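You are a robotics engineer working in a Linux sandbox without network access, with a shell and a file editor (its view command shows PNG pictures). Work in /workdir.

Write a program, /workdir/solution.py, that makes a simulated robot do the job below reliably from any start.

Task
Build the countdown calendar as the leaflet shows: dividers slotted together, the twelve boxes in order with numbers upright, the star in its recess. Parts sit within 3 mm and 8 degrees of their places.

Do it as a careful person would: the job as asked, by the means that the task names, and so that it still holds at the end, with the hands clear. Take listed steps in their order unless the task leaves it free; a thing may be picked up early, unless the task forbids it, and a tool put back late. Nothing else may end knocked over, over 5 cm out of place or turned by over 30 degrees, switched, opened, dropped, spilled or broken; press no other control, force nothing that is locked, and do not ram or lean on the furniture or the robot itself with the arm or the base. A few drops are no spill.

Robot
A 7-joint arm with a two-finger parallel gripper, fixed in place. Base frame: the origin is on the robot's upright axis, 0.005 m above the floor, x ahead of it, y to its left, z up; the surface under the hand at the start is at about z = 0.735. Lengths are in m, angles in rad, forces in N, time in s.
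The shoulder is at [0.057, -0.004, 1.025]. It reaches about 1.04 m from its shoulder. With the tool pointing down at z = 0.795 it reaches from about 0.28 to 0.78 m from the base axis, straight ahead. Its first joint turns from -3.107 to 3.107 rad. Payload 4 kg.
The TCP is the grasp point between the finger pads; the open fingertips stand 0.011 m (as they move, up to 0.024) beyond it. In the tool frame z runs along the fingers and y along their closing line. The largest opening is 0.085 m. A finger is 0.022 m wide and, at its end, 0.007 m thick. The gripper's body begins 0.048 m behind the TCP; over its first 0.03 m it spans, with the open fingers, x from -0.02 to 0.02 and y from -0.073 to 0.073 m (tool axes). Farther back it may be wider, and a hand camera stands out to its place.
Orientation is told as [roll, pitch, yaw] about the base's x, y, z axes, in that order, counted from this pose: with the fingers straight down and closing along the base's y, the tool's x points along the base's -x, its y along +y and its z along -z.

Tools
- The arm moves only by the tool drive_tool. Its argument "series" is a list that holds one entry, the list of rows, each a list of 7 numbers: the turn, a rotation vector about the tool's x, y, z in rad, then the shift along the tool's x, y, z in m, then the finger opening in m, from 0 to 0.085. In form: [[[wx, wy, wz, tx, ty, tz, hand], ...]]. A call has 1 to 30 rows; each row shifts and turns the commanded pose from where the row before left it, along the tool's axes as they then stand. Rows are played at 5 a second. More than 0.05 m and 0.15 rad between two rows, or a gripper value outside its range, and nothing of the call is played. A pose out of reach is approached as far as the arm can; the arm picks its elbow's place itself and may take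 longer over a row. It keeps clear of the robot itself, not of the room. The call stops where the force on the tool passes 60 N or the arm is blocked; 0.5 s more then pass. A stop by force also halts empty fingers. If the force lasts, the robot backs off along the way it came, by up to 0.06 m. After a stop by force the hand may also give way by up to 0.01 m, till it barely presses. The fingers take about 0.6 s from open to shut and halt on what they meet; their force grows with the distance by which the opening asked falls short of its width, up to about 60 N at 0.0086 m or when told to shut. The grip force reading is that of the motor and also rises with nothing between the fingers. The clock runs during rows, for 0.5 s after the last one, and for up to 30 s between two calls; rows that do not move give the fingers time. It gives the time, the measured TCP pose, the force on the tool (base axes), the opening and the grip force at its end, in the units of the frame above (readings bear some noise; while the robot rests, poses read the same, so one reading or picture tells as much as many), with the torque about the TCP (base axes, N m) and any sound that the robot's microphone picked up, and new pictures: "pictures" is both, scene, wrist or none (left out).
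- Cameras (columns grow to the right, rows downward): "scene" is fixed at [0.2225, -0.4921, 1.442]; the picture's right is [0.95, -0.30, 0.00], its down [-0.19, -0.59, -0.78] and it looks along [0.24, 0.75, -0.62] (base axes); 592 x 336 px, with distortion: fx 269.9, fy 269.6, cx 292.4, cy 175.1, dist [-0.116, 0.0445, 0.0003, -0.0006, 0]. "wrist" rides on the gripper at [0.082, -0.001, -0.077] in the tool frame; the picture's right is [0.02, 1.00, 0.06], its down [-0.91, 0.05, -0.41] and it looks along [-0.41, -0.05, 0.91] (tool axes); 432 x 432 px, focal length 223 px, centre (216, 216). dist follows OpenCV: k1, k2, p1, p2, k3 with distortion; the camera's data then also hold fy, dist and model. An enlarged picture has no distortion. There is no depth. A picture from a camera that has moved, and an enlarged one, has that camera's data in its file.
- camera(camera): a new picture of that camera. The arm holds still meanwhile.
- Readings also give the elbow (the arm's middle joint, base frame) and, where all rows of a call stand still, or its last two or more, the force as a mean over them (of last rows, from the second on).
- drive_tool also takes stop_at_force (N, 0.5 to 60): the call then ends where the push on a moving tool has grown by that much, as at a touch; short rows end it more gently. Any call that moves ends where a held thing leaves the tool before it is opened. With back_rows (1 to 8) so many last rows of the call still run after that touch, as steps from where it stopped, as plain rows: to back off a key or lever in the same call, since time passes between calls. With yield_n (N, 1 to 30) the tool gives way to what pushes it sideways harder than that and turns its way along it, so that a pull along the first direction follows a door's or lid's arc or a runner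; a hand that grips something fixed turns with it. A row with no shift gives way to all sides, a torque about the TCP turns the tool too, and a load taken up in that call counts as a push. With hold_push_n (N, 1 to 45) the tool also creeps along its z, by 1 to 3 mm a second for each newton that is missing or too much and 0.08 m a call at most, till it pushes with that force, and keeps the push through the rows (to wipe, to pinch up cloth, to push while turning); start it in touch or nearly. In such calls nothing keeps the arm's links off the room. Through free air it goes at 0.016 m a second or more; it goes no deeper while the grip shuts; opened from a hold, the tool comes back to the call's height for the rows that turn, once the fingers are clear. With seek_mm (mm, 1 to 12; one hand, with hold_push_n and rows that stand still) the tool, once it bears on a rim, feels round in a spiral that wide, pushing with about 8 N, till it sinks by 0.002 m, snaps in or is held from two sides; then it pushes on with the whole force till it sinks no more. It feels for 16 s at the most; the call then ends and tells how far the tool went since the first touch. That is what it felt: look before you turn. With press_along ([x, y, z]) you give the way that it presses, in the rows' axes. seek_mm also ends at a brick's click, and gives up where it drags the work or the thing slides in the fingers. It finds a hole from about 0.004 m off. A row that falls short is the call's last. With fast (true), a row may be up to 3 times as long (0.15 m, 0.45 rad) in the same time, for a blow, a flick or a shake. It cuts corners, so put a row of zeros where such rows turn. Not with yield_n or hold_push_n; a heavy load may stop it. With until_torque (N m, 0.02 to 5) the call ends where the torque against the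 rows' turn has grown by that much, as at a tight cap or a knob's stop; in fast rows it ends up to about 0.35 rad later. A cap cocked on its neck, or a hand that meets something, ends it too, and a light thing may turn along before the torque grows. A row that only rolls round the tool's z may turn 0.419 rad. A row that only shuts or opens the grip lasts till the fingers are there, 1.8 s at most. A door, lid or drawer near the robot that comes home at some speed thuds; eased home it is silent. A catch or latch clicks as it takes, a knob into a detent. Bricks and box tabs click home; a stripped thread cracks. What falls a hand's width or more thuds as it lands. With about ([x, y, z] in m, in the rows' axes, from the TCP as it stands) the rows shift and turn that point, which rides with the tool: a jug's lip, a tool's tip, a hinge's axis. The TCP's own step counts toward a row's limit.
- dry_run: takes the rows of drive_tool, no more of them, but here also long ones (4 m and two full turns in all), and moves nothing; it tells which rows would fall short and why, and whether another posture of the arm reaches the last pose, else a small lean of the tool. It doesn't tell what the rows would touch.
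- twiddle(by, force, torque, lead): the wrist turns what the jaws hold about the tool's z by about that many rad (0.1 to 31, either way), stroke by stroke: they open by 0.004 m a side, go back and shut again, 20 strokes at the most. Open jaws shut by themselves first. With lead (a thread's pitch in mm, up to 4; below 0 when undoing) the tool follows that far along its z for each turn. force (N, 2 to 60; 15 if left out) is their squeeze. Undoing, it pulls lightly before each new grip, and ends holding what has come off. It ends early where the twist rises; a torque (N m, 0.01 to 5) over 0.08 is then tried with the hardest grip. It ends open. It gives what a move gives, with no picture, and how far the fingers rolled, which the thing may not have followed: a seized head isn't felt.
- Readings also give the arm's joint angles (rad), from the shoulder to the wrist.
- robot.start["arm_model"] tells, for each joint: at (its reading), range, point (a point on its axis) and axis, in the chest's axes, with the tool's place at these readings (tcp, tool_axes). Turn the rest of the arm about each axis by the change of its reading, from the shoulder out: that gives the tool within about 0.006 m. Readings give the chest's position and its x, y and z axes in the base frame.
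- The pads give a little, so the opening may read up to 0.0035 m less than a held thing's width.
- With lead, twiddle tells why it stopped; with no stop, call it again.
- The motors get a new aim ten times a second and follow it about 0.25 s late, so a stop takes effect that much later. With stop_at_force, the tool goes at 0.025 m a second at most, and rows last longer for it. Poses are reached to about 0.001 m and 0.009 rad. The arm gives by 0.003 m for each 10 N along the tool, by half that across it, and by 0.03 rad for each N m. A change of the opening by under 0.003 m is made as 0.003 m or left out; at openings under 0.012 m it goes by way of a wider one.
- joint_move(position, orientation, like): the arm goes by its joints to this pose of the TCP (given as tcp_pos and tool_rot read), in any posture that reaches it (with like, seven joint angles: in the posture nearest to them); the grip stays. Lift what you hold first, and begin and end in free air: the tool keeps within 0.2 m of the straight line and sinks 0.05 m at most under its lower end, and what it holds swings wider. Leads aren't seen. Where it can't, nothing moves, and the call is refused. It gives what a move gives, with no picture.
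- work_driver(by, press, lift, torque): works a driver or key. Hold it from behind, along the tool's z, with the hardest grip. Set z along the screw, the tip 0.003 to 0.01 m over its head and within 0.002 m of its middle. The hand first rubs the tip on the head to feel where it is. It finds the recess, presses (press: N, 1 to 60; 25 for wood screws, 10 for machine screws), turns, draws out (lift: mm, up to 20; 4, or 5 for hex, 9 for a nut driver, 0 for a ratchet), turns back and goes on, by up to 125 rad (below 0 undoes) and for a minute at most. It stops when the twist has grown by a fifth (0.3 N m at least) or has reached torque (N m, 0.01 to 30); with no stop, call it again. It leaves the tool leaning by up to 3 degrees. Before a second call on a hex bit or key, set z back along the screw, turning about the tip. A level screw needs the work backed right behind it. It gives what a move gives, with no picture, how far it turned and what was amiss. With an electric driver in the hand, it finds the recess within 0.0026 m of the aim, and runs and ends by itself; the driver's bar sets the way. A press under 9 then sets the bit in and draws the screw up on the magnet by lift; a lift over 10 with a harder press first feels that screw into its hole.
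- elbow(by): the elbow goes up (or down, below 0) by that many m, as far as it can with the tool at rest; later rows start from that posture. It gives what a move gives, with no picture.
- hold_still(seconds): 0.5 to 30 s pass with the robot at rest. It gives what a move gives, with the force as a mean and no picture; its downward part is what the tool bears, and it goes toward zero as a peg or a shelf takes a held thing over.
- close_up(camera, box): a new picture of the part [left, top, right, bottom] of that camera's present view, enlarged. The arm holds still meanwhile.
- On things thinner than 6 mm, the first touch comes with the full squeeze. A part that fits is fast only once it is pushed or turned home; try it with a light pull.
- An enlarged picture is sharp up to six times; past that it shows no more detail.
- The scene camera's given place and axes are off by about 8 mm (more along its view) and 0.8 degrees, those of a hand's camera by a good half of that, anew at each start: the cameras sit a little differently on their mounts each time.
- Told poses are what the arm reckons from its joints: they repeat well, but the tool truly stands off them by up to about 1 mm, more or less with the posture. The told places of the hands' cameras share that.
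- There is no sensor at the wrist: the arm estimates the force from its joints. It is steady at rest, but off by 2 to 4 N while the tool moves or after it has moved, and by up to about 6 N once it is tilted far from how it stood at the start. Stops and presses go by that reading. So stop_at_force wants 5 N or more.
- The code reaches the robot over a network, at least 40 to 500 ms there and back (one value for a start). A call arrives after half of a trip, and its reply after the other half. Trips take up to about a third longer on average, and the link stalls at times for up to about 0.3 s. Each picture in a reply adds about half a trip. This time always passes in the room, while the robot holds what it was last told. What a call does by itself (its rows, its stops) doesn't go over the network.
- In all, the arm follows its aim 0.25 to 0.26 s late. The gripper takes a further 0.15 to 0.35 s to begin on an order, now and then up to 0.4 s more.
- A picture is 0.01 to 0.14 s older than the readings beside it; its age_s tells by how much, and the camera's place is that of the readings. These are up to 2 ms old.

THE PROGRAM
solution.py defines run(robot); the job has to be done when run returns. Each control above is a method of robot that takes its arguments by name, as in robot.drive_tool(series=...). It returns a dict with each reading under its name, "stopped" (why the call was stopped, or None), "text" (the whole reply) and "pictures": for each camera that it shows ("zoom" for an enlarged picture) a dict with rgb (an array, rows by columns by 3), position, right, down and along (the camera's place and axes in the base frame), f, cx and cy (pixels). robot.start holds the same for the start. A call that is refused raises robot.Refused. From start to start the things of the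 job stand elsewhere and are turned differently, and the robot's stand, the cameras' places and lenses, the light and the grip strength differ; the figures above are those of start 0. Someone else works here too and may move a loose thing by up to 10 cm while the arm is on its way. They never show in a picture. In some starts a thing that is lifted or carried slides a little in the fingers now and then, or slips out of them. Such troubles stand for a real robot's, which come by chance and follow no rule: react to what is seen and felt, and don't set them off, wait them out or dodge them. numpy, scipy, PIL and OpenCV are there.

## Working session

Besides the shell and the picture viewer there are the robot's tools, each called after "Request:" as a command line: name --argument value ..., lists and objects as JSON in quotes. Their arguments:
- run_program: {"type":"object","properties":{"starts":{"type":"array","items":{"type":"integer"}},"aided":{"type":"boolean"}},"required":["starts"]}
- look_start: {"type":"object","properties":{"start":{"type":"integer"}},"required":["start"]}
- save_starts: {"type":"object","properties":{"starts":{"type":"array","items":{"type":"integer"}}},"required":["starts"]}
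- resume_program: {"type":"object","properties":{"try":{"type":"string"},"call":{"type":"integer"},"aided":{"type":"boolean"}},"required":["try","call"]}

Start 0 reads:
clock: 0.0
tcp_pos: [0.4753, 0.0325, 1.0819]
tool_rot: [0.0, 0.0, -0.002]
force: [0.0, 0.0, 0.0]
wrist_torque: [0.0, 0.0, 0.0]
finger_gap: 0.0853
grasp_force: 0.0
joint angles: [-0.681, 0.504, -1.244, 1.422, 0.475, 1.546, 2.606]
elbow: [0.2082, -0.1319, 1.396]
chest position: [0.0, 0.0001, 1.0248]
chest axes: [[1.0, 0.0, 0.0], [0.0, 1.0, 0.0], [0.0, 0.0, 1.0]]
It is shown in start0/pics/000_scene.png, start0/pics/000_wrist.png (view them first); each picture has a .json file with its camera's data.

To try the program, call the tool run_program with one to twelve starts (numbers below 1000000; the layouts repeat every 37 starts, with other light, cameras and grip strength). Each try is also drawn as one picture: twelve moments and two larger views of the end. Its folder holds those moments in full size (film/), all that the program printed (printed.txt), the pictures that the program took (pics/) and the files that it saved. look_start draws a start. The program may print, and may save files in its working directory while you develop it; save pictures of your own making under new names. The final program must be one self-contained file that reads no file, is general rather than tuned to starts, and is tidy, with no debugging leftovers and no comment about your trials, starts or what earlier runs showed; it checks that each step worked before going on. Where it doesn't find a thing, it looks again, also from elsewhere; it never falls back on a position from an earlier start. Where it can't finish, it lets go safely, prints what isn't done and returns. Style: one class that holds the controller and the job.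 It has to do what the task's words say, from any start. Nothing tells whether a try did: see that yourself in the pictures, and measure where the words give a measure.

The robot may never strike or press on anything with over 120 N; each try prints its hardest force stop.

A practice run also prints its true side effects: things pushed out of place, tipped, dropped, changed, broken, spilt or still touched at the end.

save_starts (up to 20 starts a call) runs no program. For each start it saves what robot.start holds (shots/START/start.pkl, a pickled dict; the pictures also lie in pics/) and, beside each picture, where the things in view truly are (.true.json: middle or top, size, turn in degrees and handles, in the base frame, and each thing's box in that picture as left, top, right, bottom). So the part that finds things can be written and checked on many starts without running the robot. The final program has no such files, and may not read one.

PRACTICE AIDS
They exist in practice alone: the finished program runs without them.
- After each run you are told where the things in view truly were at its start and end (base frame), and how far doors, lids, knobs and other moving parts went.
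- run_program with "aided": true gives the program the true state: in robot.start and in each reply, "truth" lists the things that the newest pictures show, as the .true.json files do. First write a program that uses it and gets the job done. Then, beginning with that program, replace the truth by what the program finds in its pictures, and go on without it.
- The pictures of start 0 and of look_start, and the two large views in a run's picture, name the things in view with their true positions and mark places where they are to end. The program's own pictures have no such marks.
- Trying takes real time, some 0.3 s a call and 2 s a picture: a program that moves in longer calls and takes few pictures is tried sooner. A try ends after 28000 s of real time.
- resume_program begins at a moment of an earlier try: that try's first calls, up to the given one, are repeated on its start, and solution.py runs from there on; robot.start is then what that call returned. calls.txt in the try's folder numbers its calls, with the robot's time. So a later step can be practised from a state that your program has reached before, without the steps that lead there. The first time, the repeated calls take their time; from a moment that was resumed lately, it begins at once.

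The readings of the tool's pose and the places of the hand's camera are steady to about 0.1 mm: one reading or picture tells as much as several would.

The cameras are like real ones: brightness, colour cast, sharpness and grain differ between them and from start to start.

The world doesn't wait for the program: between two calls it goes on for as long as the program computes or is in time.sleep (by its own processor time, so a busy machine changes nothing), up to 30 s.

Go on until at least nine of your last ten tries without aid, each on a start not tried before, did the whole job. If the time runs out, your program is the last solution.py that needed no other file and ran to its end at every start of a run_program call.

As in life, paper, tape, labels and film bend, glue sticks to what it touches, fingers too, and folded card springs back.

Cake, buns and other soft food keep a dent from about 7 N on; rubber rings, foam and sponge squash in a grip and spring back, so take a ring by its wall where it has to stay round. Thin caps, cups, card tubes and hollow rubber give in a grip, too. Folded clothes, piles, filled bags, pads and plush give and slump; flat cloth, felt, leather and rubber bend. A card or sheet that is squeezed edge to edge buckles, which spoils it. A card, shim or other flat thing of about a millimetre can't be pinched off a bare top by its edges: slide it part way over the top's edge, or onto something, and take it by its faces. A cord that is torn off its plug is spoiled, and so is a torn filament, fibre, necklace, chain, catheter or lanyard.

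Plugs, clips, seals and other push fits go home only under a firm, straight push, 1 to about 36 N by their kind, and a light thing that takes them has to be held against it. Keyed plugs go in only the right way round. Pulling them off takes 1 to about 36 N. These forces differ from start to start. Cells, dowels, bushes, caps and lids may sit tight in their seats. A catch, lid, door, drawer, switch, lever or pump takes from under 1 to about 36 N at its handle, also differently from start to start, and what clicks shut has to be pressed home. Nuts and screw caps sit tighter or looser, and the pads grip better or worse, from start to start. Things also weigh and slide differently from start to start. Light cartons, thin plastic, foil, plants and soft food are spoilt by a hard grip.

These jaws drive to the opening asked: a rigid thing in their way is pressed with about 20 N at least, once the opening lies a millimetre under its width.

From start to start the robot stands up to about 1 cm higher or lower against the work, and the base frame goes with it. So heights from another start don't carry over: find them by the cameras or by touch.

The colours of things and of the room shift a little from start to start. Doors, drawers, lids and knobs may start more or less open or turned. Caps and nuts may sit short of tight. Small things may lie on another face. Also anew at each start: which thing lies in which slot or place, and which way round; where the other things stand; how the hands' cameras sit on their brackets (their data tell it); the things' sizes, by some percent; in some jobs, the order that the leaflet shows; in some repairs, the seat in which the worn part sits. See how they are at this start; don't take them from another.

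View /workdir/start0/pics/000_scene.png

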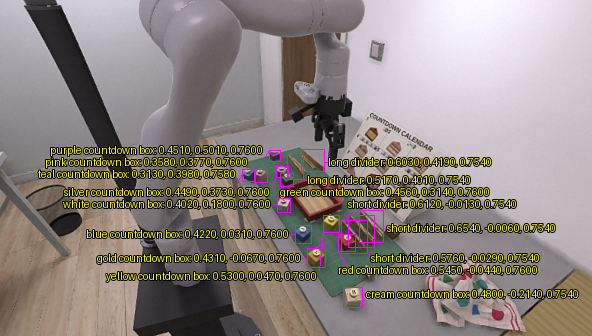

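View /workdir/start0/pics/000_wrist.png

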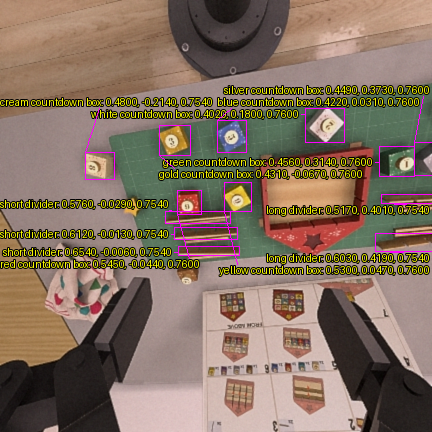

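```bash
cd /workdir; ls -laR . | head -50; cat start0/pics/*.json; nproc; python3 -c "import cv2, scipy, numpy; print(cv2.__version__, scipy.__version__, numpy.__version__)"; pip list 2>/dev/null
```

```text
.:
total 16
drwxr-xr-x  4 agent agent 4096 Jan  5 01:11 .
drwxr-xr-x 22 root  root  4096 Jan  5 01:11 ..
drwxr-xr-x  2 agent agent 4096 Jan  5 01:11 pics
drwxr-xr-x  3 agent agent 4096 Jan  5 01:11 start0

./pics:
total 8
drwxr-xr-x 2 agent agent 4096 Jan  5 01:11 .
drwxr-xr-x 4 agent agent 4096 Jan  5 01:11 ..

./start0:
total 12
drwxr-xr-x 3 agent agent 4096 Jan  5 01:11 .
drwxr-xr-x 4 agent agent 4096 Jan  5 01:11 ..
drwxr-xr-x 2 agent agent 4096 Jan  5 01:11 pics

./start0/pics:
total 604
drwxr-xr-x 2 agent agent   4096 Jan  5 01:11 .
drwxr-xr-x 3 agent agent   4096 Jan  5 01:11 ..
-rw-r--r-- 1 agent agent    276 Jan  1  1970 000_scene.json
-rw-r--r-- 1 agent agent 293700 Jan  1  1970 000_scene.png
-rw-r--r-- 1 agent agent    199 Jan  1  1970 000_wrist.json
-rw-r--r-- 1 agent agent 306075 Jan  1  1970 000_wrist.png
{"position": [0.2225, -0.4921, 1.442], "right": [0.9537, -0.3006, 0.0], "down": [-0.1868, -0.5927, -0.7835], "along": [0.2355, 0.7472, -0.6214], "f": 269.9, "cx": 292.4, "cy": 175.1, "fy": 269.6, "dist": [-0.116, 0.0445, 0.0003, -0.0006, 0], "model": "radial", "age_s": 0.039}{"position": [0.3928, 0.0323, 1.1592], "right": [-0.0199, 0.9978, -0.064], "down": [0.9123, 0.0443, 0.4072], "along": [0.4092, -0.0502, -0.9111], "f": 222.6, "cx": 216.0, "cy": 216.0, "age_s": 0.028}2
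4.12.0 1.16.1 2.3.5
```

Request:
save_starts --starts '[0,1,2,3,4,5,6,7,8,9,10,11,12,13,14,15,16,17,18,19]'

```text
shots/0: start.pkl, pics/000_scene.true.json, pics/000_wrist.true.json
shots/1: start.pkl, pics/000_scene.true.json, pics/000_wrist.true.json
shots/2: start.pkl, pics/000_scene.true.json, pics/000_wrist.true.json
shots/3: start.pkl, pics/000_scene.true.json, pics/000_wrist.true.json
shots/4: start.pkl, pics/000_scene.true.json, pics/000_wrist.true.json
shots/5: start.pkl, pics/000_scene.true.json, pics/000_wrist.true.json
shots/6: start.pkl, pics/000_scene.true.json, pics/000_wrist.true.json
shots/7: start.pkl, pics/000_scene.true.json, pics/000_wrist.true.json
shots/8: start.pkl, pics/000_scene.true.json, pics/000_wrist.true.json
shots/9: start.pkl, pics/000_scene.true.json, pics/000_wrist.true.json
shots/10: start.pkl, pics/000_scene.true.json, pics/000_wrist.true.json
shots/11: start.pkl, pics/000_scene.true.json, pics/000_wrist.true.json
shots/12: start.pkl, pics/000_scene.true.json, pics/000_wrist.true.json
shots/13: start.pkl, pics/000_scene.true.json, pics/000_wrist.true.json
shots/14: start.pkl, pics/000_scene.true.json, pics/000_wrist.true.json
shots/15: start.pkl, pics/000_scene.true.json, pics/000_wrist.true.json
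shots/16: start.pkl, pics/000_scene.true.json, pics/000_wrist.true.json
shots/17: start.pkl, pics/000_scene.true.json, pics/000_wrist.true.json
shots/18: start.pkl, pics/000_scene.true.json, pics/000_wrist.true.json
shots/19: start.pkl, pics/000_scene.true.json, pics/000_wrist.true.json
```

Request:
look_start --start 1

```text
clock: 0.0
tcp_pos: [0.4599, 0.001, 1.0925]
tool_rot: [0.0, 0.0, 0.0]
force: [0.0, 0.0, 0.0]
wrist_torque: [0.0, 0.0, 0.0]
finger_gap: 0.0852
grasp_force: 0.0
joint angles: [-0.848, 0.641, -1.573, 1.445, 0.646, 1.672, 2.492]
elbow: [0.2139, -0.1919, 1.3659]
chest position: [-0.0001, -0.0, 1.0249]
chest axes: [[1.0, 0.0003, 0.0], [-0.0003, 1.0, 0.0], [0.0, 0.0, 1.0]]
pictures: runs/002_start1/pics/000_scene.png, runs/002_start1/pics/000_wrist.png
```

```bash
cd /workdir; ls shots/0 shots/0/pics; python3 -c "
import json
for c in ['scene','wrist']:
    d=json.load(open(f'shots/0/pics/000_{c}.true.json'))
    print(type(d))
    if isinstance(d,dict):
        for k,v in d.items():
            if isinstance(v,list):
                for x in v: print(k,x)
            else: print(k,v)
    else:
        for x in d: print(x)
import pickle
s=pickle.load(open('shots/0/start.pkl','rb'))
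for k,v in s.items():
    if k!='pictures': print(k,v)
    else:
        for c,p in v.items(): print(c,{a:(b if a!='rgb' else b.shape) for a,b in p.items()})
"; python3 --version; free -g
```

```text
shots/0:
pics
start.pkl

shots/0/pics:
000_scene.json
000_scene.png
000_scene.true.json
000_wrist.json
000_wrist.png
000_wrist.true.json
<class 'dict'>
time_s 0.0
things {'name': 'long divider', 'centre': [0.517, 0.401, 0.754], 'size': [0.169, 0.003, 0.028], 'yaw': 96.0, 'tilt': 0, 'foot_top_z': [0.74, 0.769], 'box': [287, 153, 303, 179]}
things {'name': 'long divider', 'centre': [0.603, 0.419, 0.754], 'size': [0.169, 0.003, 0.028], 'yaw': 104.0, 'tilt': 0, 'foot_top_z': [0.74, 0.769], 'box': [301, 149, 324, 171]}
things {'name': 'short divider', 'centre': [0.576, -0.029, 0.754], 'size': [0.128, 0.003, 0.028], 'yaw': 98.0, 'tilt': 0, 'foot_top_z': [0.74, 0.769], 'box': [341, 220, 367, 253]}
things {'name': 'short divider', 'centre': [0.612, -0.013, 0.754], 'size': [0.128, 0.003, 0.028], 'yaw': 98.0, 'tilt': 0, 'foot_top_z': [0.74, 0.769], 'box': [348, 215, 374, 247]}
things {'name': 'short divider', 'centre': [0.654, -0.006, 0.754], 'size': [0.128, 0.003, 0.028], 'yaw': 94.0, 'tilt': 0, 'foot_top_z': [0.74, 0.769], 'box': [359, 210, 383, 242]}
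things {'name': 'green countdown box', 'centre': [0.456, 0.314, 0.76], 'size': [0.037, 0.037, 0.039], 'yaw': -71.0, 'tilt': 0, 'foot_top_z': [0.74, 0.78], 'box': [280, 173, 293, 186]}
things {'name': 'white countdown box', 'centre': [0.402, 0.18, 0.76], 'size': [0.037, 0.037, 0.039], 'yaw': -125.0, 'tilt': 0, 'foot_top_z': [0.74, 0.78], 'box': [277, 198, 290, 212]}
things {'name': 'gold countdown box', 'centre': [0.431, -0.067, 0.76], 'size': [0.037, 0.037, 0.039], 'yaw': 112.0, 'tilt': 0, 'foot_top_z': [0.74, 0.78], 'box': [307, 248, 325, 267]}
things {'name': 'pink countdown box', 'centre': [0.358, 0.377, 0.76], 'size': [0.037, 0.037, 0.039], 'yaw': -42.0, 'tilt': 0, 'foot_top_z': [0.74, 0.78], 'box': [254, 169, 267, 182]}
things {'name': 'blue countdown box', 'centre': [0.422, 0.031, 0.76], 'size': [0.037, 0.037, 0.039], 'yaw': 29.0, 'tilt': 0, 'foot_top_z': [0.74, 0.78], 'box': [295, 225, 311, 243]}
things {'name': 'red countdown box', 'centre': [0.545, -0.044, 0.76], 'size': [0.037, 0.037, 0.039], 'yaw': -83.0, 'tilt': 0, 'foot_top_z': [0.74, 0.78], 'box': [338, 234, 355, 251]}
things {'name': 'teal countdown box', 'centre': [0.313, 0.398, 0.758], 'size': [0.037, 0.037, 0.039], 'yaw': 37.0, 'tilt': 10, 'foot_top_z': [0.734, 0.782], 'box': [242, 169, 255, 181]}
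things {'name': 'cream countdown box', 'centre': [0.48, -0.214, 0.754], 'size': [0.037, 0.037, 0.039], 'yaw': -13.0, 'tilt': 0, 'foot_top_z': [0.735, 0.774], 'box': [343, 287, 362, 307]}
things {'name': 'yellow countdown box', 'centre': [0.53, 0.047, 0.76], 'size': [0.037, 0.037, 0.039], 'yaw': 33.0, 'tilt': 0, 'foot_top_z': [0.74, 0.78], 'box': [323, 215, 339, 232]}
things {'name': 'purple countdown box', 'centre': [0.451, 0.501, 0.76], 'size': [0.037, 0.037, 0.039], 'yaw': 16.0, 'tilt': 0, 'foot_top_z': [0.74, 0.78], 'box': [269, 150, 280, 161]}
things {'name': 'silver countdown box', 'centre': [0.449, 0.373, 0.76], 'size': [0.037, 0.037, 0.039], 'yaw': 138.0, 'tilt': 0, 'foot_top_z': [0.74, 0.78], 'box': [276, 166, 288, 177]}
<class 'dict'>
time_s 0.0
things {'name': 'long divider', 'centre': [0.517, 0.401, 0.754], 'size': [0.169, 0.003, 0.028], 'yaw': 96.0, 'tilt': 0, 'foot_top_z': [0.74, 0.769], 'box': [381, 194, 432, 203]}
things {'name': 'long divider', 'centre': [0.603, 0.419, 0.754], 'size': [0.169, 0.003, 0.028], 'yaw': 104.0, 'tilt': 0, 'foot_top_z': [0.74, 0.769], 'box': [375, 233, 432, 251]}
things {'name': 'short divider', 'centre': [0.576, -0.029, 0.754], 'size': [0.128, 0.003, 0.028], 'yaw': 98.0, 'tilt': 0, 'foot_top_z': [0.74, 0.769], 'box': [165, 211, 230, 223]}
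things {'name': 'short divider', 'centre': [0.612, -0.013, 0.754], 'size': [0.128, 0.003, 0.028], 'yaw': 98.0, 'tilt': 0, 'foot_top_z': [0.74, 0.769], 'box': [174, 227, 237, 239]}
things {'name': 'short divider', 'centre': [0.654, -0.006, 0.754], 'size': [0.128, 0.003, 0.028], 'yaw': 94.0, 'tilt': 0, 'foot_top_z': [0.74, 0.769], 'box': [178, 246, 239, 255]}
things {'name': 'green countdown box', 'centre': [0.456, 0.314, 0.76], 'size': [0.037, 0.037, 0.039], 'yaw': -71.0, 'tilt': 0, 'foot_top_z': [0.74, 0.78], 'box': [379, 146, 414, 176]}
things {'name': 'white countdown box', 'centre': [0.402, 0.18, 0.76], 'size': [0.037, 0.037, 0.039], 'yaw': -125.0, 'tilt': 0, 'foot_top_z': [0.74, 0.78], 'box': [305, 108, 344, 142]}
things {'name': 'gold countdown box', 'centre': [0.431, -0.067, 0.76], 'size': [0.037, 0.037, 0.039], 'yaw': 112.0, 'tilt': 0, 'foot_top_z': [0.74, 0.78], 'box': [159, 125, 190, 155]}
things {'name': 'pink countdown box', 'centre': [0.358, 0.377, 0.76], 'size': [0.037, 0.037, 0.039], 'yaw': -42.0, 'tilt': 0, 'foot_top_z': [0.74, 0.78]}
things {'name': 'blue countdown box', 'centre': [0.422, 0.031, 0.76], 'size': [0.037, 0.037, 0.039], 'yaw': 29.0, 'tilt': 0, 'foot_top_z': [0.74, 0.78], 'box': [217, 120, 246, 152]}
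things {'name': 'red countdown box', 'centre': [0.545, -0.044, 0.76], 'size': [0.037, 0.037, 0.039], 'yaw': -83.0, 'tilt': 0, 'foot_top_z': [0.74, 0.78], 'box': [177, 190, 201, 214]}
things {'name': 'teal countdown box', 'centre': [0.313, 0.398, 0.758], 'size': [0.037, 0.037, 0.039], 'yaw': 37.0, 'tilt': 10, 'foot_top_z': [0.734, 0.782]}
things {'name': 'cream countdown box', 'centre': [0.48, -0.214, 0.754], 'size': [0.037, 0.037, 0.039], 'yaw': -13.0, 'tilt': 0, 'foot_top_z': [0.735, 0.774], 'box': [85, 152, 114, 179]}
things {'name': 'yellow countdown box', 'centre': [0.53, 0.047, 0.76], 'size': [0.037, 0.037, 0.039], 'yaw': 33.0, 'tilt': 0, 'foot_top_z': [0.74, 0.78], 'box': [224, 182, 251, 211]}
things {'name': 'purple countdown box', 'centre': [0.451, 0.501, 0.76], 'size': [0.037, 0.037, 0.039], 'yaw': 16.0, 'tilt': 0, 'foot_top_z': [0.74, 0.78]}
things {'name': 'silver countdown box', 'centre': [0.449, 0.373, 0.76], 'size': [0.037, 0.037, 0.039], 'yaw': 138.0, 'tilt': 0, 'foot_top_z': [0.74, 0.78], 'box': [414, 142, 432, 175]}
stopped None
text clock: 0.0
tcp_pos: [0.4753, 0.0325, 1.0819]
tool_rot: [0.0, 0.0, -0.002]
force: [0.0, 0.0, 0.0]
wrist_torque: [0.0, 0.0, 0.0]
finger_gap: 0.0853
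grasp_force: 0.0
joint angles: [-0.681, 0.504, -1.244, 1.422, 0.475, 1.546, 2.606]
elbow: [0.2082, -0.1319, 1.396]
chest position: [0.0, 0.0001, 1.0248]
chest axes: [[1.0, 0.0, 0.0], [0.0, 1.0, 0.0], [0.0, 0.0, 1.0]]
clock 0.0
tcp_pos [0.4753, 0.0325, 1.0819]
tool_rot [0.0, 0.0, -0.002]
force [0.0, 0.0, 0.0]
wrist_torque [0.0, 0.0, 0.0]
finger_gap 0.0853
grasp_force 0.0
joint angles [-0.681, 0.504, -1.244, 1.422, 0.475, 1.546, 2.606]
elbow [0.2082, -0.1319, 1.396]
chest position [0.0, 0.0001, 1.0248]
chest axes [[1.0, 0.0, 0.0], [0.0, 1.0, 0.0], [0.0, 0.0, 1.0]]
scene {'position': array([ 0.2225, -0.4921,  1.442 ]), 'right': array([ 0.9537, -0.3006,  0.    ]), 'down': array([-0.1868, -0.5927, -0.7835]), 'along': array([ 0.2355,  0.7472, -0.6214]), 'f': 269.9, 'cx': 292.4, 'cy': 175.1, 'fy': 269.6, 'dist': array([-0.116 ,  0.0445,  0.0003, -0.0006,  0.    ]), 'model': 'radial', 'age_s': 0.039, 'rgb': (336, 592, 3)}
wrist {'position': array([0.3928, 0.0323, 1.1592]), 'right': array([-0.0199,  0.9978, -0.064 ]), 'down': array([0.9123, 0.0443, 0.4072]), 'along': array([ 0.4092, -0.0502, -0.9111]), 'f': 222.6, 'cx': 216.0, 'cy': 216.0, 'age_s': 0.028, 'rgb': (432, 432, 3)}
arm_model {'at': [-0.68085, 0.50388, -1.24372, 1.42297, 0.4756, 1.54671, 2.60647], 'range': [[-3.05433, 3.05433], [-2.19911, 2.19911], [-3.05433, 3.05433], [0.03491, 2.53073], [-3.05433, 3.05433], [-2.04204, 2.04204], [-3.05433, 3.05433]], 'point': [[0.06, 0.0, -0.1284], [0.0566, -0.0042, 0.0], [0.1315, -0.0731, 0.1842], [0.2077, -0.1321, 0.3714], [0.3843, -0.0213, 0.3692], [0.4754, 0.0326, 0.3666], [0.4753, 0.0327, 0.1991]], 'axis': [[0.0, 0.0, 1.0], [0.6294, 0.777, 0.0], [-0.3752, 0.3039, -0.8757], [-0.4422, 0.7716, 0.4573], [-0.8611, -0.5079, 0.0245], [-0.5081, 0.8613, -0.0005], [0.0001, 0.0006, 1.0]], 'slides':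 [False, False, False, False, False, False, False], 'tcp': [0.4753, 0.0326, 0.0571], 'tool_axes': [[-1.0, 0.0022, 0.0001], [0.0022, 1.0, -0.0006], [-0.0001, -0.0006, -1.0]]}
Python 3.13.15
               total        used        free      shared  buff/cache   available
Mem:               3           0           3           0           0           3
Swap:              0           0           0
```

View /workdir/runs/002_start1/pics/000_scene.png

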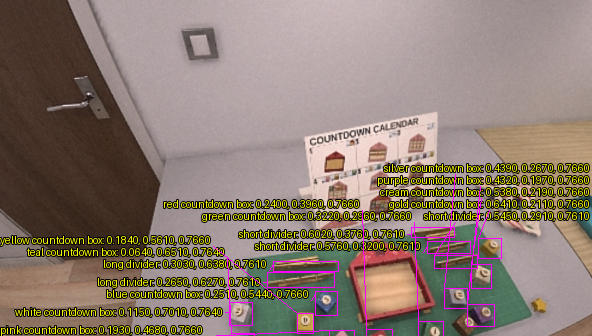

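View /workdir/runs/002_start1/pics/000_wrist.png

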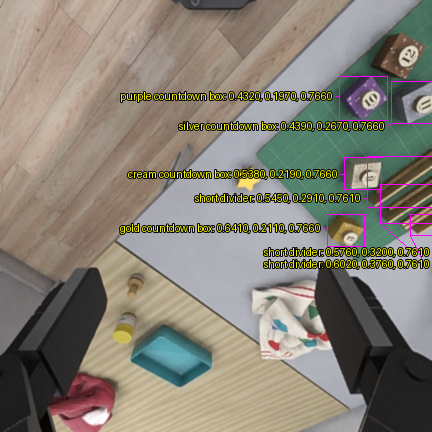

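Request:
save_starts --starts '[20,21,22,23,24,25,26,27,28,29,30,31,32,33,34,35,36]'

```text
shots/20: start.pkl, pics/000_scene.true.json, pics/000_wrist.true.json
shots/21: start.pkl, pics/000_scene.true.json, pics/000_wrist.true.json
shots/22: start.pkl, pics/000_scene.true.json, pics/000_wrist.true.json
shots/23: start.pkl, pics/000_scene.true.json, pics/000_wrist.true.json
shots/24: start.pkl, pics/000_scene.true.json, pics/000_wrist.true.json
shots/25: start.pkl, pics/000_scene.true.json, pics/000_wrist.true.json
shots/26: start.pkl, pics/000_scene.true.json, pics/000_wrist.true.json
shots/27: start.pkl, pics/000_scene.true.json, pics/000_wrist.true.json
shots/28: start.pkl, pics/000_scene.true.json, pics/000_wrist.true.json
shots/29: start.pkl, pics/000_scene.true.json, pics/000_wrist.true.json
shots/30: start.pkl, pics/000_scene.true.json, pics/000_wrist.true.json
shots/31: start.pkl, pics/000_scene.true.json, pics/000_wrist.true.json
shots/32: start.pkl, pics/000_scene.true.json, pics/000_wrist.true.json
shots/33: start.pkl, pics/000_scene.true.json, pics/000_wrist.true.json
shots/34: start.pkl, pics/000_scene.true.json, pics/000_wrist.true.json
shots/35: start.pkl, pics/000_scene.true.json, pics/000_wrist.true.json
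shots/36: start.pkl, pics/000_scene.true.json, pics/000_wrist.true.json
```

```bash
cd /workdir; mkdir -p dev view; cat > dev/sheet.py <<'E'
import pickle,cv2,numpy as np
S=[pickle.load(open(f'shots/{i}/start.pkl','rb')) for i in range(20)]
for nm,rng in (('a',range(0,9)),('b',range(9,18))):
  for c in ['scene','wrist']:
    ims=[]
    for i in rng:
        im=S[i]['pictures'][c]['rgb'][:,:,::-1].copy(); cv2.putText(im,str(i),(5,25),0,0.8,(0,255,255),2); ims.append(im)
    cv2.imwrite(f'view/{c}_{nm}.png',np.vstack([np.hstack(ims[j*3:j*3+3]) for j in range(3)]))
E
python3 dev/sheet.py
```

```text
(no output)
```

View /workdir/view/scene_a.png

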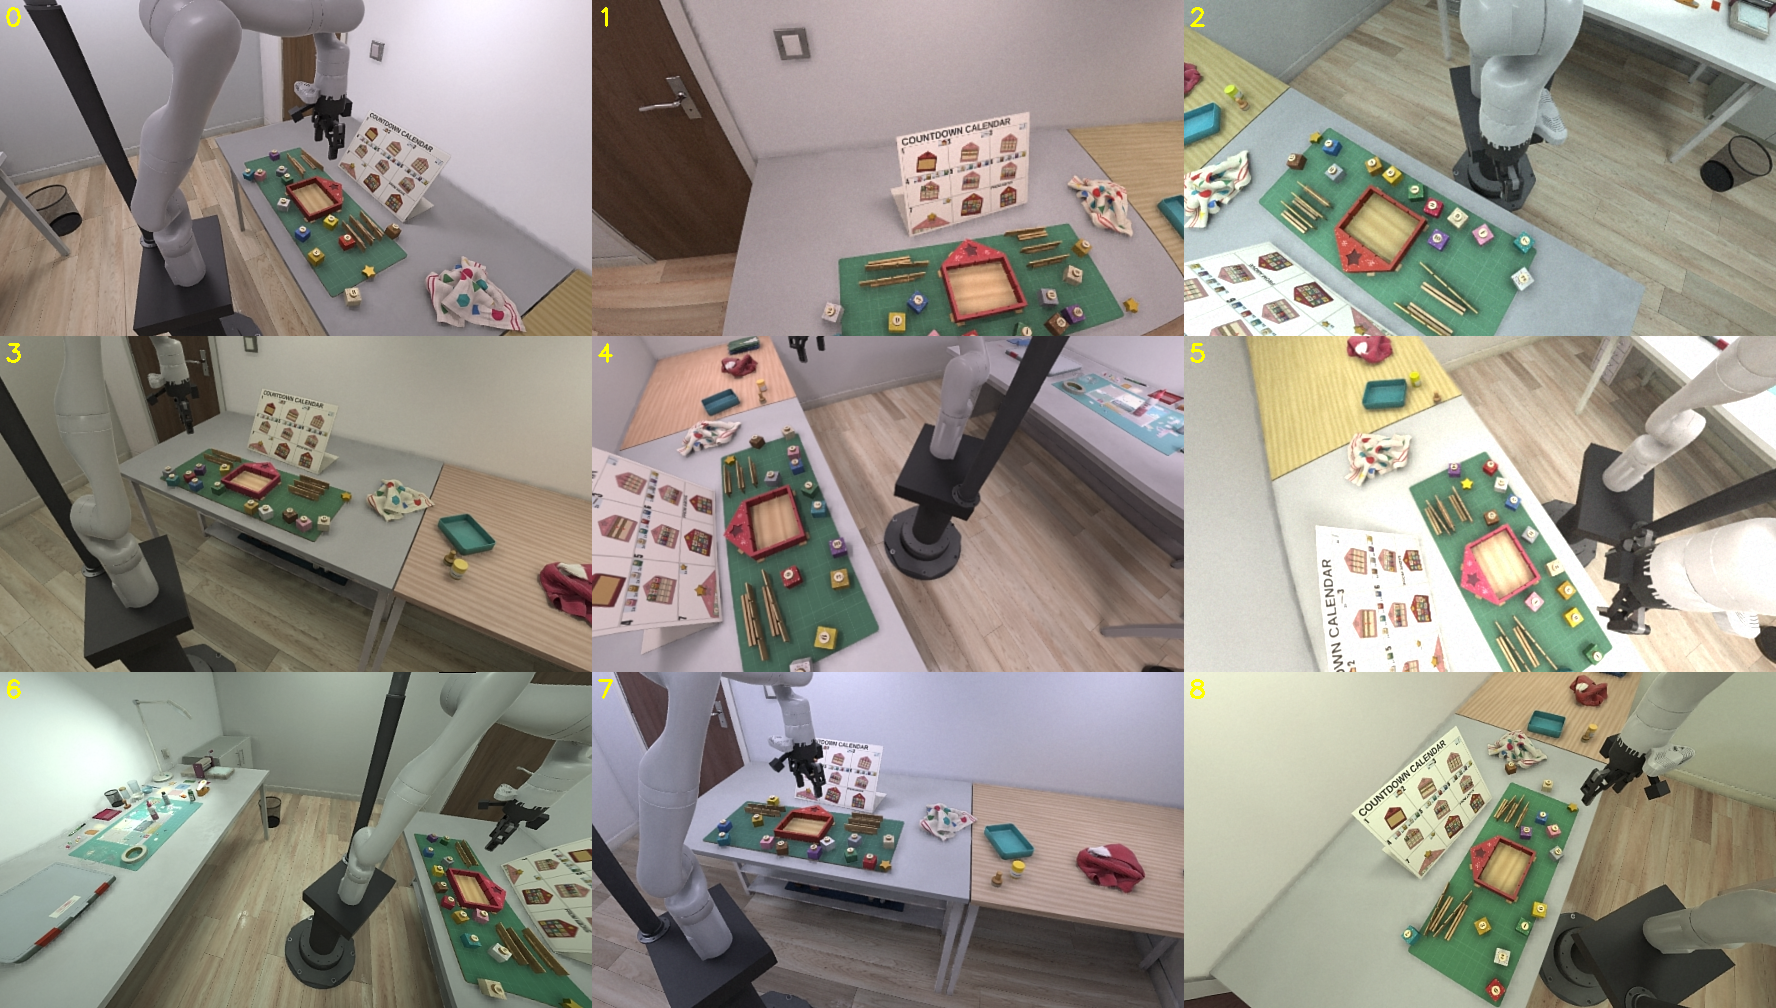

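View /workdir/view/wrist_a.png

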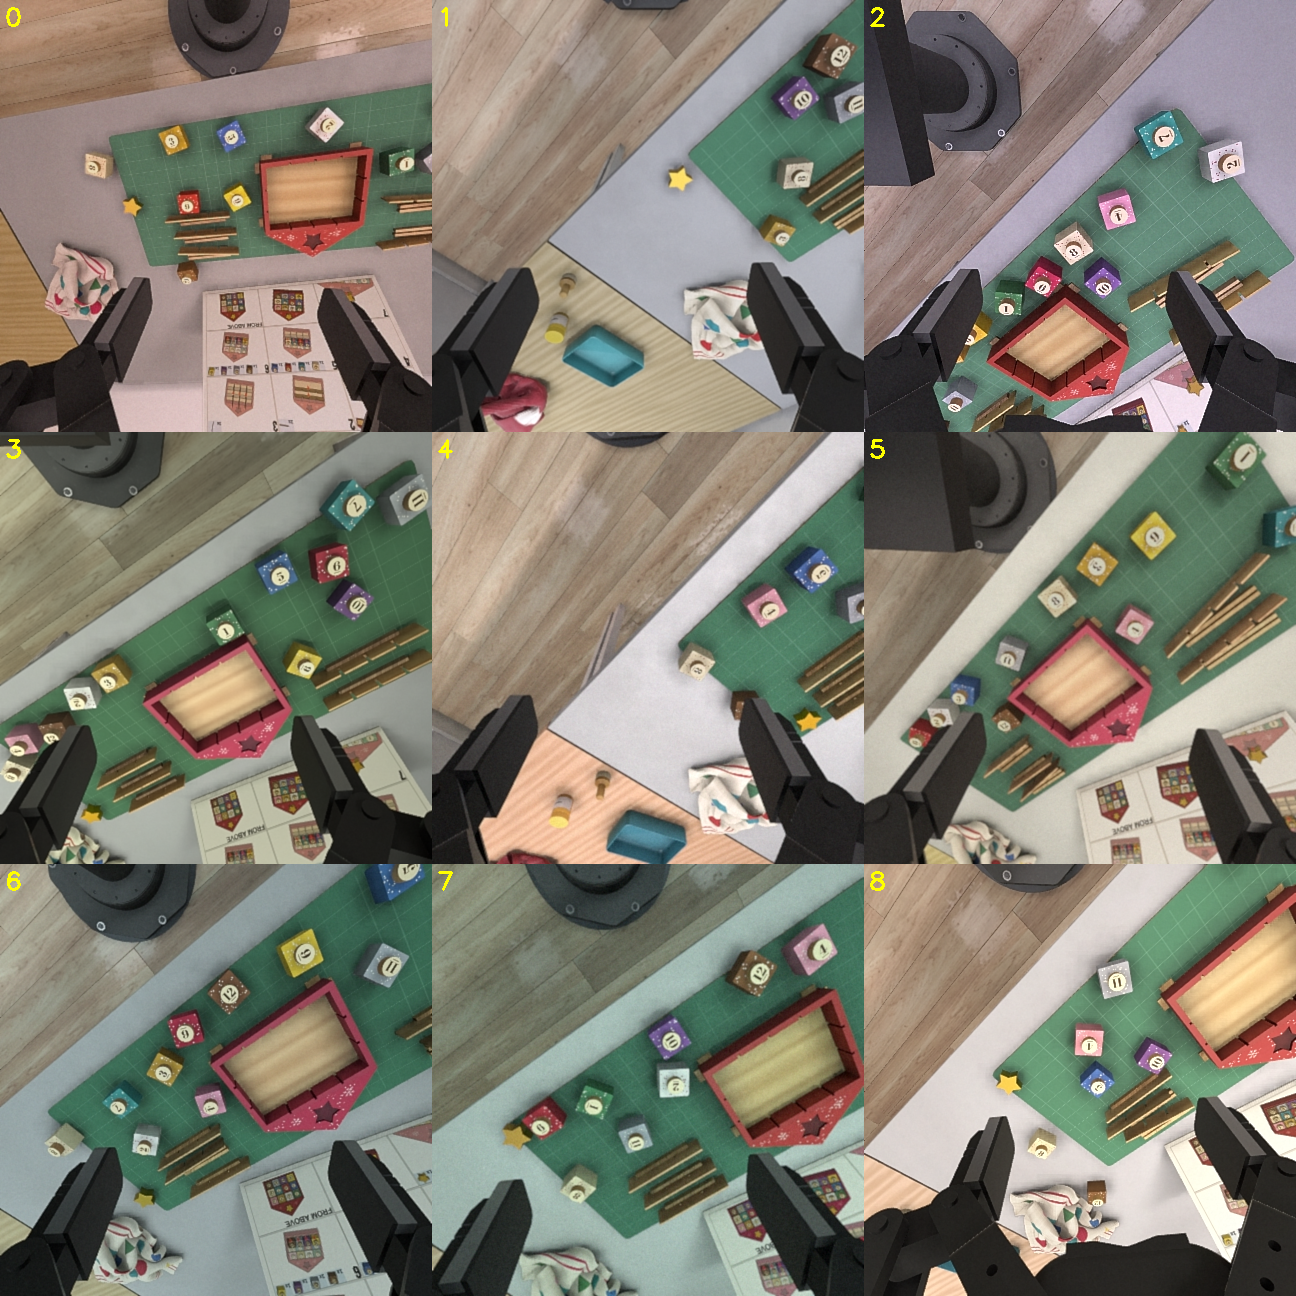

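```bash
cd /workdir; cat > dev/stats.py <<'E'
import pickle,json,numpy as np
from scipy.spatial.transform import Rotation as R
np.set_printoptions(precision=3,suppress=True,linewidth=200)
names=set()
for i in range(37):
    s=pickle.load(open(f'shots/{i}/start.pkl','rb'))
    T={}
    for c in ['scene','wrist']:
        for t in json.load(open(f'shots/{i}/pics/000_{c}.true.json'))['things']:
            T[(t['name'],tuple(t.get('centre',t.get('top',[]))))]=t; names.add(t['name'])
    T=list(T.values())
    B=[t for t in T if 'box' in t['name']]
    L=[t for t in T if 'long' in t['name']]; Sh=[t for t in T if 'short' in t['name']]
    P=np.array([t['centre'] for t in T if 'centre' in t]); r=np.hypot(P[:,0],P[:,1]); a=np.degrees(np.arctan2(P[:,1],P[:,0]))
    w=s['pictures']['wrist']; Rt=R.from_euler('xyz',s['tool_rot']).as_matrix()@np.diag([-1,1,-1])
    print(i,len(T),np.array(s['tcp_pos']),np.array(s['tool_rot']),'r %.2f-%.2f a %d..%d'%(r.min(),r.max(),a.min(),a.max()),B[0]['size'],L[0]['size'],Sh[0]['size'][0],L[0]['foot_top_z'],'tilt',[t['tilt'] for t in T if t.get('tilt',0)>0])
    print('      cam',Rt.T@(w['position']-s['tcp_pos']),Rt.T@w['along'],w['f'],w['rgb'].shape, 'dist' in w, np.array(s['joint angles']))
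print(names)
E
python3 dev/stats.py
```

```text
0 16 [0.475 0.033 1.082] [ 0.     0.    -0.002] r 0.42-0.73 a -24..51 [0.037, 0.037, 0.039] [0.169, 0.003, 0.028] 0.128 [0.74, 0.769] tilt [10]
      cam [ 0.082 -0.    -0.077] [-0.409 -0.049  0.911] 222.6 (432, 432, 3) False [-0.681  0.504 -1.244  1.422  0.475  1.546  2.606]
1 16 [0.46  0.001 1.093] [0. 0. 0.] r 0.44-0.71 a 18..84 [0.038, 0.038, 0.04] [0.171, 0.003, 0.029] 0.129 [0.746, 0.775] tilt [9, 10]
      cam [ 0.078  0.004 -0.076] [-0.493 -0.04   0.869] 276.9 (432, 432, 3) False [-0.848  0.641 -1.573  1.445  0.646  1.672  2.492]
2 16 [0.136 0.439 0.997] [0. 0. 0.] r 0.47-0.75 a 13..80 [0.039, 0.039, 0.041] [0.175, 0.003, 0.029] 0.132 [0.752, 0.781] tilt []
      cam [ 0.078 -0.    -0.079] [-0.388  0.024  0.921] 257.2 (432, 432, 3) False [ 1.337  0.374 -0.087  1.56   0.033  1.21   1.712]
3 16 [0.325 0.325 1.057] [0. 0. 0.] r 0.50-0.78 a 0..67 [0.039, 0.039, 0.042] [0.178, 0.003, 0.03] 0.134 [0.749, 0.778] tilt []
      cam [ 0.085  0.005 -0.08 ] [-0.449  0.032  0.893] 281.9 (432, 432, 3) False [ 0.853  0.271 -0.04   1.506  0.012  1.367  2.248]
4 16 [0.489 0.08  1.036] [0.    0.002 0.   ] r 0.52-0.80 a 13..77 [0.038, 0.038, 0.041] [0.174, 0.003, 0.029] 0.132 [0.739, 0.768] tilt [15]
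      cam [ 0.078  0.006 -0.077] [-0.447 -0.011  0.894] 276.2 (432, 432, 3) False [-0.503  0.548 -1.131  1.478  0.496  1.429  2.499]
5 16 [0.2   0.414 1.044] [0.    0.    0.002] r 0.42-0.67 a 12..84 [0.038, 0.038, 0.04] [0.171, 0.003, 0.029] 0.129 [0.74, 0.769] tilt []
      cam [ 0.082  0.004 -0.078] [-0.427 -0.054  0.903] 265.5 (432, 432, 3) False [ 1.227  0.318 -0.021  1.484  0.007  1.34   1.894]
6 16 [0.349 0.293 1.056] [0.002 0.002 0.002] r 0.45-0.76 a 2..74 [0.039, 0.039, 0.042] [0.178, 0.003, 0.03] 0.135 [0.743, 0.773] tilt [16]
      cam [ 0.076  0.002 -0.078] [-0.439 -0.014  0.898] 269.8 (432, 432, 3) False [ 0.719  0.255 -0.091  1.532  0.021  1.356  2.332]
7 16 [0.458 0.045 1.036] [0. 0. 0.] r 0.46-0.76 a -8..58 [0.039, 0.039, 0.042] [0.179, 0.003, 0.03] 0.135 [0.743, 0.773] tilt []
      cam [ 0.078  0.005 -0.082] [-0.375  0.061  0.925] 273.2 (432, 432, 3) False [-0.649  0.438 -1.117  1.595  0.401  1.36   2.625]
8 16 [0.412 0.099 1.029] [ 0.    -0.002  0.   ] r 0.39-0.74 a 0..74 [0.037, 0.037, 0.039] [0.167, 0.003, 0.028] 0.126 [0.739, 0.766] tilt [12]
      cam [ 0.077 -0.003 -0.08 ] [-0.497 -0.021  0.867] 276.7 (432, 432, 3) False [-0.672  0.468 -1.372  1.71   0.471  1.354  2.356]
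9 16 [0.231 0.397 1.048] [0. 0. 0.] r 0.49-0.76 a 18..80 [0.038, 0.038, 0.04] [0.172, 0.003, 0.029] 0.13 [0.745, 0.774] tilt []
      cam [ 0.078  0.    -0.08 ] [-0.454  0.04   0.89 ] 228.1 (432, 432, 3) False [ 1.147  0.304 -0.019  1.487  0.005  1.351  1.974]
10 16 [0.15  0.393 1.051] [-0.002  0.     0.002] r 0.44-0.74 a 29..102 [0.037, 0.037, 0.039] [0.169, 0.003, 0.028] 0.127 [0.751, 0.779] tilt [12]
      cam [ 0.084  0.001 -0.08 ] [-0.381 -0.062  0.923] 227.1 (432, 432, 3) False [ 1.351  0.234  0.012  1.573 -0.003  1.337  1.805]
11 16 [0.175 0.43  1.092] [0. 0. 0.] r 0.37-0.66 a -11..76 [0.039, 0.039, 0.042] [0.179, 0.003, 0.03] 0.135 [0.753, 0.783] tilt []
      cam [ 0.081 -0.005 -0.083] [-0.362  0.062  0.93 ] 237.1 (432, 432, 3) False [ 1.311  0.318  0.005  1.326 -0.002  1.497  1.836]
12 16 [0.352 0.332 1.022] [0. 0. 0.] r 0.52-0.85 a 12..70 [0.038, 0.038, 0.04] [0.171, 0.003, 0.028] 0.129 [0.753, 0.781] tilt []
      cam [ 0.083  0.003 -0.082] [-0.47  -0.029  0.882] 268.1 (432, 432, 3) False [0.846 0.34  0.002 1.522 0.    1.279 2.297]
13 16 [0.308 0.341 0.998] [0. 0. 0.] r 0.50-0.80 a 14..78 [0.039, 0.039, 0.041] [0.177, 0.003, 0.03] 0.134 [0.749, 0.778] tilt [11, 12]
      cam [ 0.076  0.001 -0.081] [-0.456  0.037  0.889] 236.0 (432, 432, 3) False [ 0.946  0.314  0.012  1.639 -0.003  1.189  2.208]
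14 16 [0.463 0.083 1.019] [ 0.001  0.    -0.004] r 0.48-0.82 a 3..70 [0.037, 0.037, 0.039] [0.166, 0.003, 0.028] 0.126 [0.747, 0.775] tilt []
      cam [ 0.083 -0.002 -0.081] [-0.482 -0.012  0.876] 263.5 (432, 432, 3) False [-0.454  0.421 -0.946  1.604  0.351  1.299  2.594]
15 16 [0.244 0.39  1.091] [-0.002  0.     0.   ] r 0.38-0.66 a 16..89 [0.039, 0.039, 0.042] [0.179, 0.003, 0.03] 0.135 [0.743, 0.773] tilt []
      cam [ 0.077  0.003 -0.081] [-0.43  -0.023  0.902] 227.3 (432, 432, 3) False [ 1.178  0.283  0.072  1.379 -0.019  1.482  2.032]
16 16 [0.057 0.454 1.032] [0. 0. 0.] r 0.43-0.73 a 16..90 [0.039, 0.039, 0.041] [0.177, 0.003, 0.03] 0.134 [0.741, 0.77] tilt []
      cam [ 0.084  0.004 -0.081] [-0.423 -0.07   0.903] 240.0 (432, 432, 3) False [ 1.567  0.361 -0.01   1.456  0.003  1.325  1.564]
17 16 [0.143 0.399 1.033] [-0.002  0.    -0.002] r 0.48-0.77 a 5..74 [0.038, 0.038, 0.04] [0.172, 0.003, 0.029] 0.13 [0.737, 0.765] tilt [13]
      cam [ 0.082  0.003 -0.081] [-0.41   0.037  0.911] 260.9 (432, 432, 3) False [ 1.304  0.258 -0.075  1.599  0.019  1.286  1.758]
18 16 [0.348 0.329 1.052] [0. 0. 0.] r 0.39-0.77 a 6..71 [0.039, 0.039, 0.041] [0.175, 0.003, 0.029] 0.132 [0.754, 0.784] tilt [9]
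      cam [ 0.083  0.001 -0.076] [-0.423  0.053  0.904] 271.8 (432, 432, 3) False [ 0.846  0.312 -0.003  1.464  0.002  1.365  2.29 ]
19 16 [0.133 0.352 1.091] [0. 0. 0.] r 0.51-0.86 a 14..71 [0.037, 0.037, 0.039] [0.167, 0.003, 0.028] 0.126 [0.753, 0.781] tilt [9]
      cam [ 0.076  0.004 -0.079] [-0.487 -0.02   0.873] 221.9 (432, 432, 3) False [ 1.353  0.115 -0.012  1.59   0.002  1.436  1.777]
20 16 [0.405 0.263 1.001] [0.    0.    0.002] r 0.49-0.85 a -5..53 [0.037, 0.037, 0.039] [0.168, 0.003, 0.028] 0.127 [0.748, 0.776] tilt []
      cam [ 0.078 -0.    -0.08 ] [-0.454 -0.045  0.89 ] 279.8 (432, 432, 3) False [ 0.44   0.36  -0.293  1.585  0.108  1.213  2.391]
21 16 [0.448 0.103 1.046] [ 0.    -0.003  0.   ] r 0.57-0.84 a 17..84 [0.039, 0.039, 0.042] [0.179, 0.003, 0.03] 0.135 [0.749, 0.779] tilt []
      cam [ 0.082  0.005 -0.081] [-0.353 -0.04   0.935] 277.0 (432, 432, 3) False [-0.593  0.738 -1.618  1.567  0.74   1.602  2.133]
22 16 [0.094 0.435 1.   ] [0.    0.    0.002] r 0.43-0.75 a 10..77 [0.037, 0.037, 0.039] [0.168, 0.003, 0.028] 0.127 [0.736, 0.764] tilt [10]
      cam [ 0.078  0.005 -0.08 ] [-0.473 -0.046  0.88 ] 228.5 (432, 432, 3) False [ 1.466  0.346 -0.035  1.588  0.012  1.21   1.641]
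23 16 [-0.002  0.376  1.096] [0. 0. 0.] r 0.38-0.69 a 32..105 [0.038, 0.038, 0.041] [0.175, 0.003, 0.029] 0.132 [0.754, 0.783] tilt []
      cam [ 0.083  0.006 -0.077] [-0.423 -0.018  0.906] 257.8 (432, 432, 3) False [ 1.721  0.164 -0.01   1.518  0.002  1.459  1.41 ]
24 16 [0.507 0.007 1.03 ] [0. 0. 0.] r 0.36-0.72 a -24..46 [0.039, 0.039, 0.041] [0.175, 0.003, 0.029] 0.132 [0.749, 0.778] tilt []
      cam [ 0.079  0.001 -0.076] [-0.393  0.042  0.919] 225.0 (432, 432, 3) False [-0.668  0.604 -1.183  1.457  0.559  1.45   2.625]
25 16 [0.114 0.446 1.035] [0.004 0.    0.   ] r 0.42-0.77 a -8..49 [0.038, 0.038, 0.04] [0.173, 0.003, 0.029] 0.131 [0.74, 0.769] tilt []
      cam [ 0.08  -0.005 -0.077] [-0.492 -0.025  0.871] 248.9 (432, 432, 3) False [ 1.431  0.349 -0.024  1.466  0.009  1.323  1.686]
26 16 [0.455 0.126 1.065] [ 0.     0.    -0.002] r 0.45-0.78 a 16..87 [0.039, 0.039, 0.042] [0.178, 0.003, 0.03] 0.135 [0.755, 0.785] tilt [12]
      cam [ 0.081  0.007 -0.079] [-0.416  0.002  0.909] 262.3 (432, 432, 3) False [-0.394  0.433 -1.063  1.478  0.377  1.45   2.468]
27 16 [0.456 0.297 1.043] [ 0.002 -0.002 -0.002] r 0.44-0.80 a -17..58 [0.039, 0.039, 0.041] [0.177, 0.003, 0.03] 0.134 [0.752, 0.782] tilt [11]
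      cam [ 0.086 -0.005 -0.079] [-0.353  0.042  0.935] 275.4 (432, 432, 3) False [ 0.532  0.461 -0.18   1.276  0.08   1.408  2.435]
28 16 [0.389 0.238 1.055] [ 0.     0.    -0.002] r 0.40-0.70 a 13..88 [0.039, 0.039, 0.042] [0.179, 0.003, 0.03] 0.135 [0.748, 0.778] tilt []
      cam [ 0.075  0.006 -0.077] [-0.453  0.009  0.891] 251.2 (432, 432, 3) False [ 0.311  0.267 -0.412  1.541  0.108  1.356  2.409]
29 16 [0.46  0.012 1.056] [0.002 0.    0.   ] r 0.47-0.82 a -4..55 [0.038, 0.038, 0.04] [0.171, 0.003, 0.028] 0.129 [0.755, 0.783] tilt [9]
      cam [ 0.079  0.002 -0.076] [-0.487 -0.051  0.872] 265.8 (432, 432, 3) False [-0.819  0.764 -1.672  1.543  0.761  1.66   2.334]
30 16 [0.254 0.378 1.008] [0. 0. 0.] r 0.42-0.69 a 6..83 [0.039, 0.039, 0.041] [0.176, 0.003, 0.029] 0.133 [0.745, 0.774] tilt []
      cam [ 0.076 -0.003 -0.079] [-0.426  0.051  0.903] 256.8 (432, 432, 3) False [ 1.075  0.314 -0.023  1.606  0.007  1.222  2.042]
31 16 [0.55  0.017 1.003] [0. 0. 0.] r 0.41-0.71 a 2..85 [0.037, 0.037, 0.039] [0.169, 0.003, 0.028] 0.128 [0.736, 0.764] tilt [13]
      cam [ 0.079  0.003 -0.082] [-0.425  0.006  0.905] 249.9 (432, 432, 3) False [-0.599  0.82  -1.335  1.363  0.792  1.545  2.48 ]
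32 16 [0.203 0.413 1.01 ] [0. 0. 0.] r 0.51-0.79 a 31..88 [0.038, 0.038, 0.04] [0.172, 0.003, 0.029] 0.13 [0.737, 0.766] tilt []
      cam [ 0.08   0.001 -0.077] [-0.401  0.053  0.914] 230.7 (432, 432, 3) False [ 1.166  0.342 -0.094  1.562  0.033  1.239  1.876]
33 16 [0.383 0.254 1.087] [0. 0. 0.] r 0.46-0.81 a 4..63 [0.039, 0.039, 0.042] [0.178, 0.003, 0.03] 0.135 [0.745, 0.774] tilt []
      cam [ 0.083 -0.004 -0.077] [-0.448 -0.026  0.894] 259.3 (432, 432, 3) False [ 0.426  0.257 -0.318  1.445  0.08   1.452  2.4  ]
34 16 [0.257 0.381 1.099] [0. 0. 0.] r 0.38-0.67 a 2..65 [0.038, 0.038, 0.04] [0.173, 0.003, 0.029] 0.13 [0.744, 0.773] tilt []
      cam [ 0.08   0.002 -0.077] [-0.451 -0.07   0.89 ] 281.7 (432, 432, 3) False [ 1.14   0.276  0.068  1.363 -0.019  1.503  2.07 ]
35 16 [0.275 0.39  1.039] [ 0.     0.    -0.002] r 0.45-0.77 a 3..73 [0.037, 0.037, 0.04] [0.17, 0.003, 0.028] 0.129 [0.736, 0.764] tilt [12, 7, 11]
      cam [ 0.078  0.006 -0.082] [-0.352  0.048  0.935] 223.1 (432, 432, 3) False [ 1.065  0.339  0.002  1.466 -0.002  1.337  2.077]
36 16 [0.092 0.45  1.019] [ 0.     0.    -0.002] r 0.42-0.71 a 2..80 [0.037, 0.037, 0.04] [0.17, 0.003, 0.028] 0.128 [0.742, 0.771] tilt []
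      cam [ 0.074  0.005 -0.076] [-0.507  0.028  0.862] 227.0 (432, 432, 3) False [ 1.454  0.367 -0.059  1.492  0.023  1.281  1.623]
{'blue countdown box', 'purple countdown box', 'white countdown box', 'cream countdown box', 'short divider', 'pink countdown box', 'gold countdown box', 'long divider', 'silver countdown box', 'green countdown box', 'red countdown box', 'teal countdown box', 'yellow countdown box'}
```

```bash
cd /workdir; cat > dev/base.py <<'E'
import numpy as np, pickle, cv2
from scipy.spatial.transform import Rotation as Rot
np.set_printoptions(precision=4,suppress=True,linewidth=200)
DOWN=np.diag([-1.,1.,-1.])
def RR(yaw,pitch=0.,roll=0.):
    return Rot.from_euler('xyz',[roll,pitch,yaw]).as_matrix()@DOWN
class B:
    def __init__(s,robot):
        s.r=robot; s.take(robot.start); s.gap=min(0.085,robot.start['finger_gap']); s.n=0; s.log=[]
    def take(s,o):
        s.o=o
        if 'tcp_pos' in o:
            s.p=np.array(o['tcp_pos']); s.R=Rot.from_euler('xyz',o['tool_rot']).as_matrix()@DOWN
        return o
    def rows(s,p,R,gap,step=0.04,ang=0.14):
        rv=Rot.from_matrix(s.R.T@R).as_rotvec(); d=np.array(p)-s.p
        n=max(1,int(np.ceil(max(np.linalg.norm(d)/step,np.linalg.norm(rv)/ang))))
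        out=[]; Rc=s.R
        for i in range(n):
            out.append([*map(float,rv/n),*map(float,Rc.T@d/n),float(gap)]); Rc=Rc@Rot.from_rotvec(rv/n).as_matrix()
        return out
    def move(s,p,R=None,gap=None,step=0.04,**k):
        R=s.R if R is None else R
        if gap is not None: s.gap=gap
        rows=s.rows(p,R,s.gap,step)
        for i in range(0,len(rows),30):
            s.take(s.r.drive_tool(series=[rows[i:i+30]],**k))
        print('move',np.array(p),'err',(s.p-p)*1000,np.degrees(Rot.from_matrix(s.R@R.T).as_rotvec()),s.o['stopped'],'F',s.o['force'],'gap',s.o['finger_gap'],s.o['grasp_force'],'t',s.o['clock'])
        return s.o
    def pic(s,name,box=None,cam='wrist'):
        o=s.r.camera(camera=cam) if box is None else s.r.close_up(camera=cam,box=[int(b) for b in box])
        s.take(o)
        p=list(o['pictures'].values())[0]
        p=dict(p); p['tcp']=s.p; p['R']=s.R; p['truth']=o.get('truth'); p['box']=box
        pickle.dump(p,open(f'{name}.pkl','wb'))
        cv2.imwrite(f'{name}.png',p['rgb'][:,:,::-1])
        s.last=o
        return p
def proj(c,P):
    d=np.asarray(P,float)-c['position']; z=d@c['along']
    return np.stack([c['cx']+c['f']*(d@c['right'])/z,c['cy']+c['f']*(d@c['down'])/z],-1)
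E
cat dev/base.py > solution.py; cat >> solution.py <<'E'
def run(robot):
    b=B(robot)
    print(robot.start.get('truth'))
    b.move([0.58,0.2,1.05],RR(0.15,-0.45))
    print(b.o['text'])
    c=b.pic('leaf')
    print(b.last['text'], b.last.keys())
    z=b.pic('leafz',[66,20,366,320]); print(b.last['text'],{k:v for k,v in z.items() if k not in('rgb','truth')},z['rgb'].shape)
    for i in range(3):
        for j in range(3):
            b.pic(f'leafz{i}{j}',[96+80*j,60+80*i,96+80*j+90,60+80*i+90])
    # straight down views
    for name,(x,y) in dict(tray=(0.53,0.18),short=(0.6,-0.02),long=(0.55,0.41),star=(0.55,-0.16),box=(0.42,0.03)).items():
        R=RR(0.1,0.42)
        cam=np.array([x,y,0.76+0.2])
        b.move(cam-R@np.array([0.082,0,-0.077]),R)
        c=b.pic(name)
        z=b.pic(name+'z',[86,86,346,346])
        z=b.pic(name+'zz',[166,166,266,266])
    z=b.pic('wide',[66,166,366,266]);print(z['rgb'].shape)
    z=b.pic('full',[0,0,432,432]);print(z['rgb'].shape)
    z=b.pic('scenez',[230,140,400,310],cam='scene');print(z['rgb'].shape)
E
```

```text
(no output)
```

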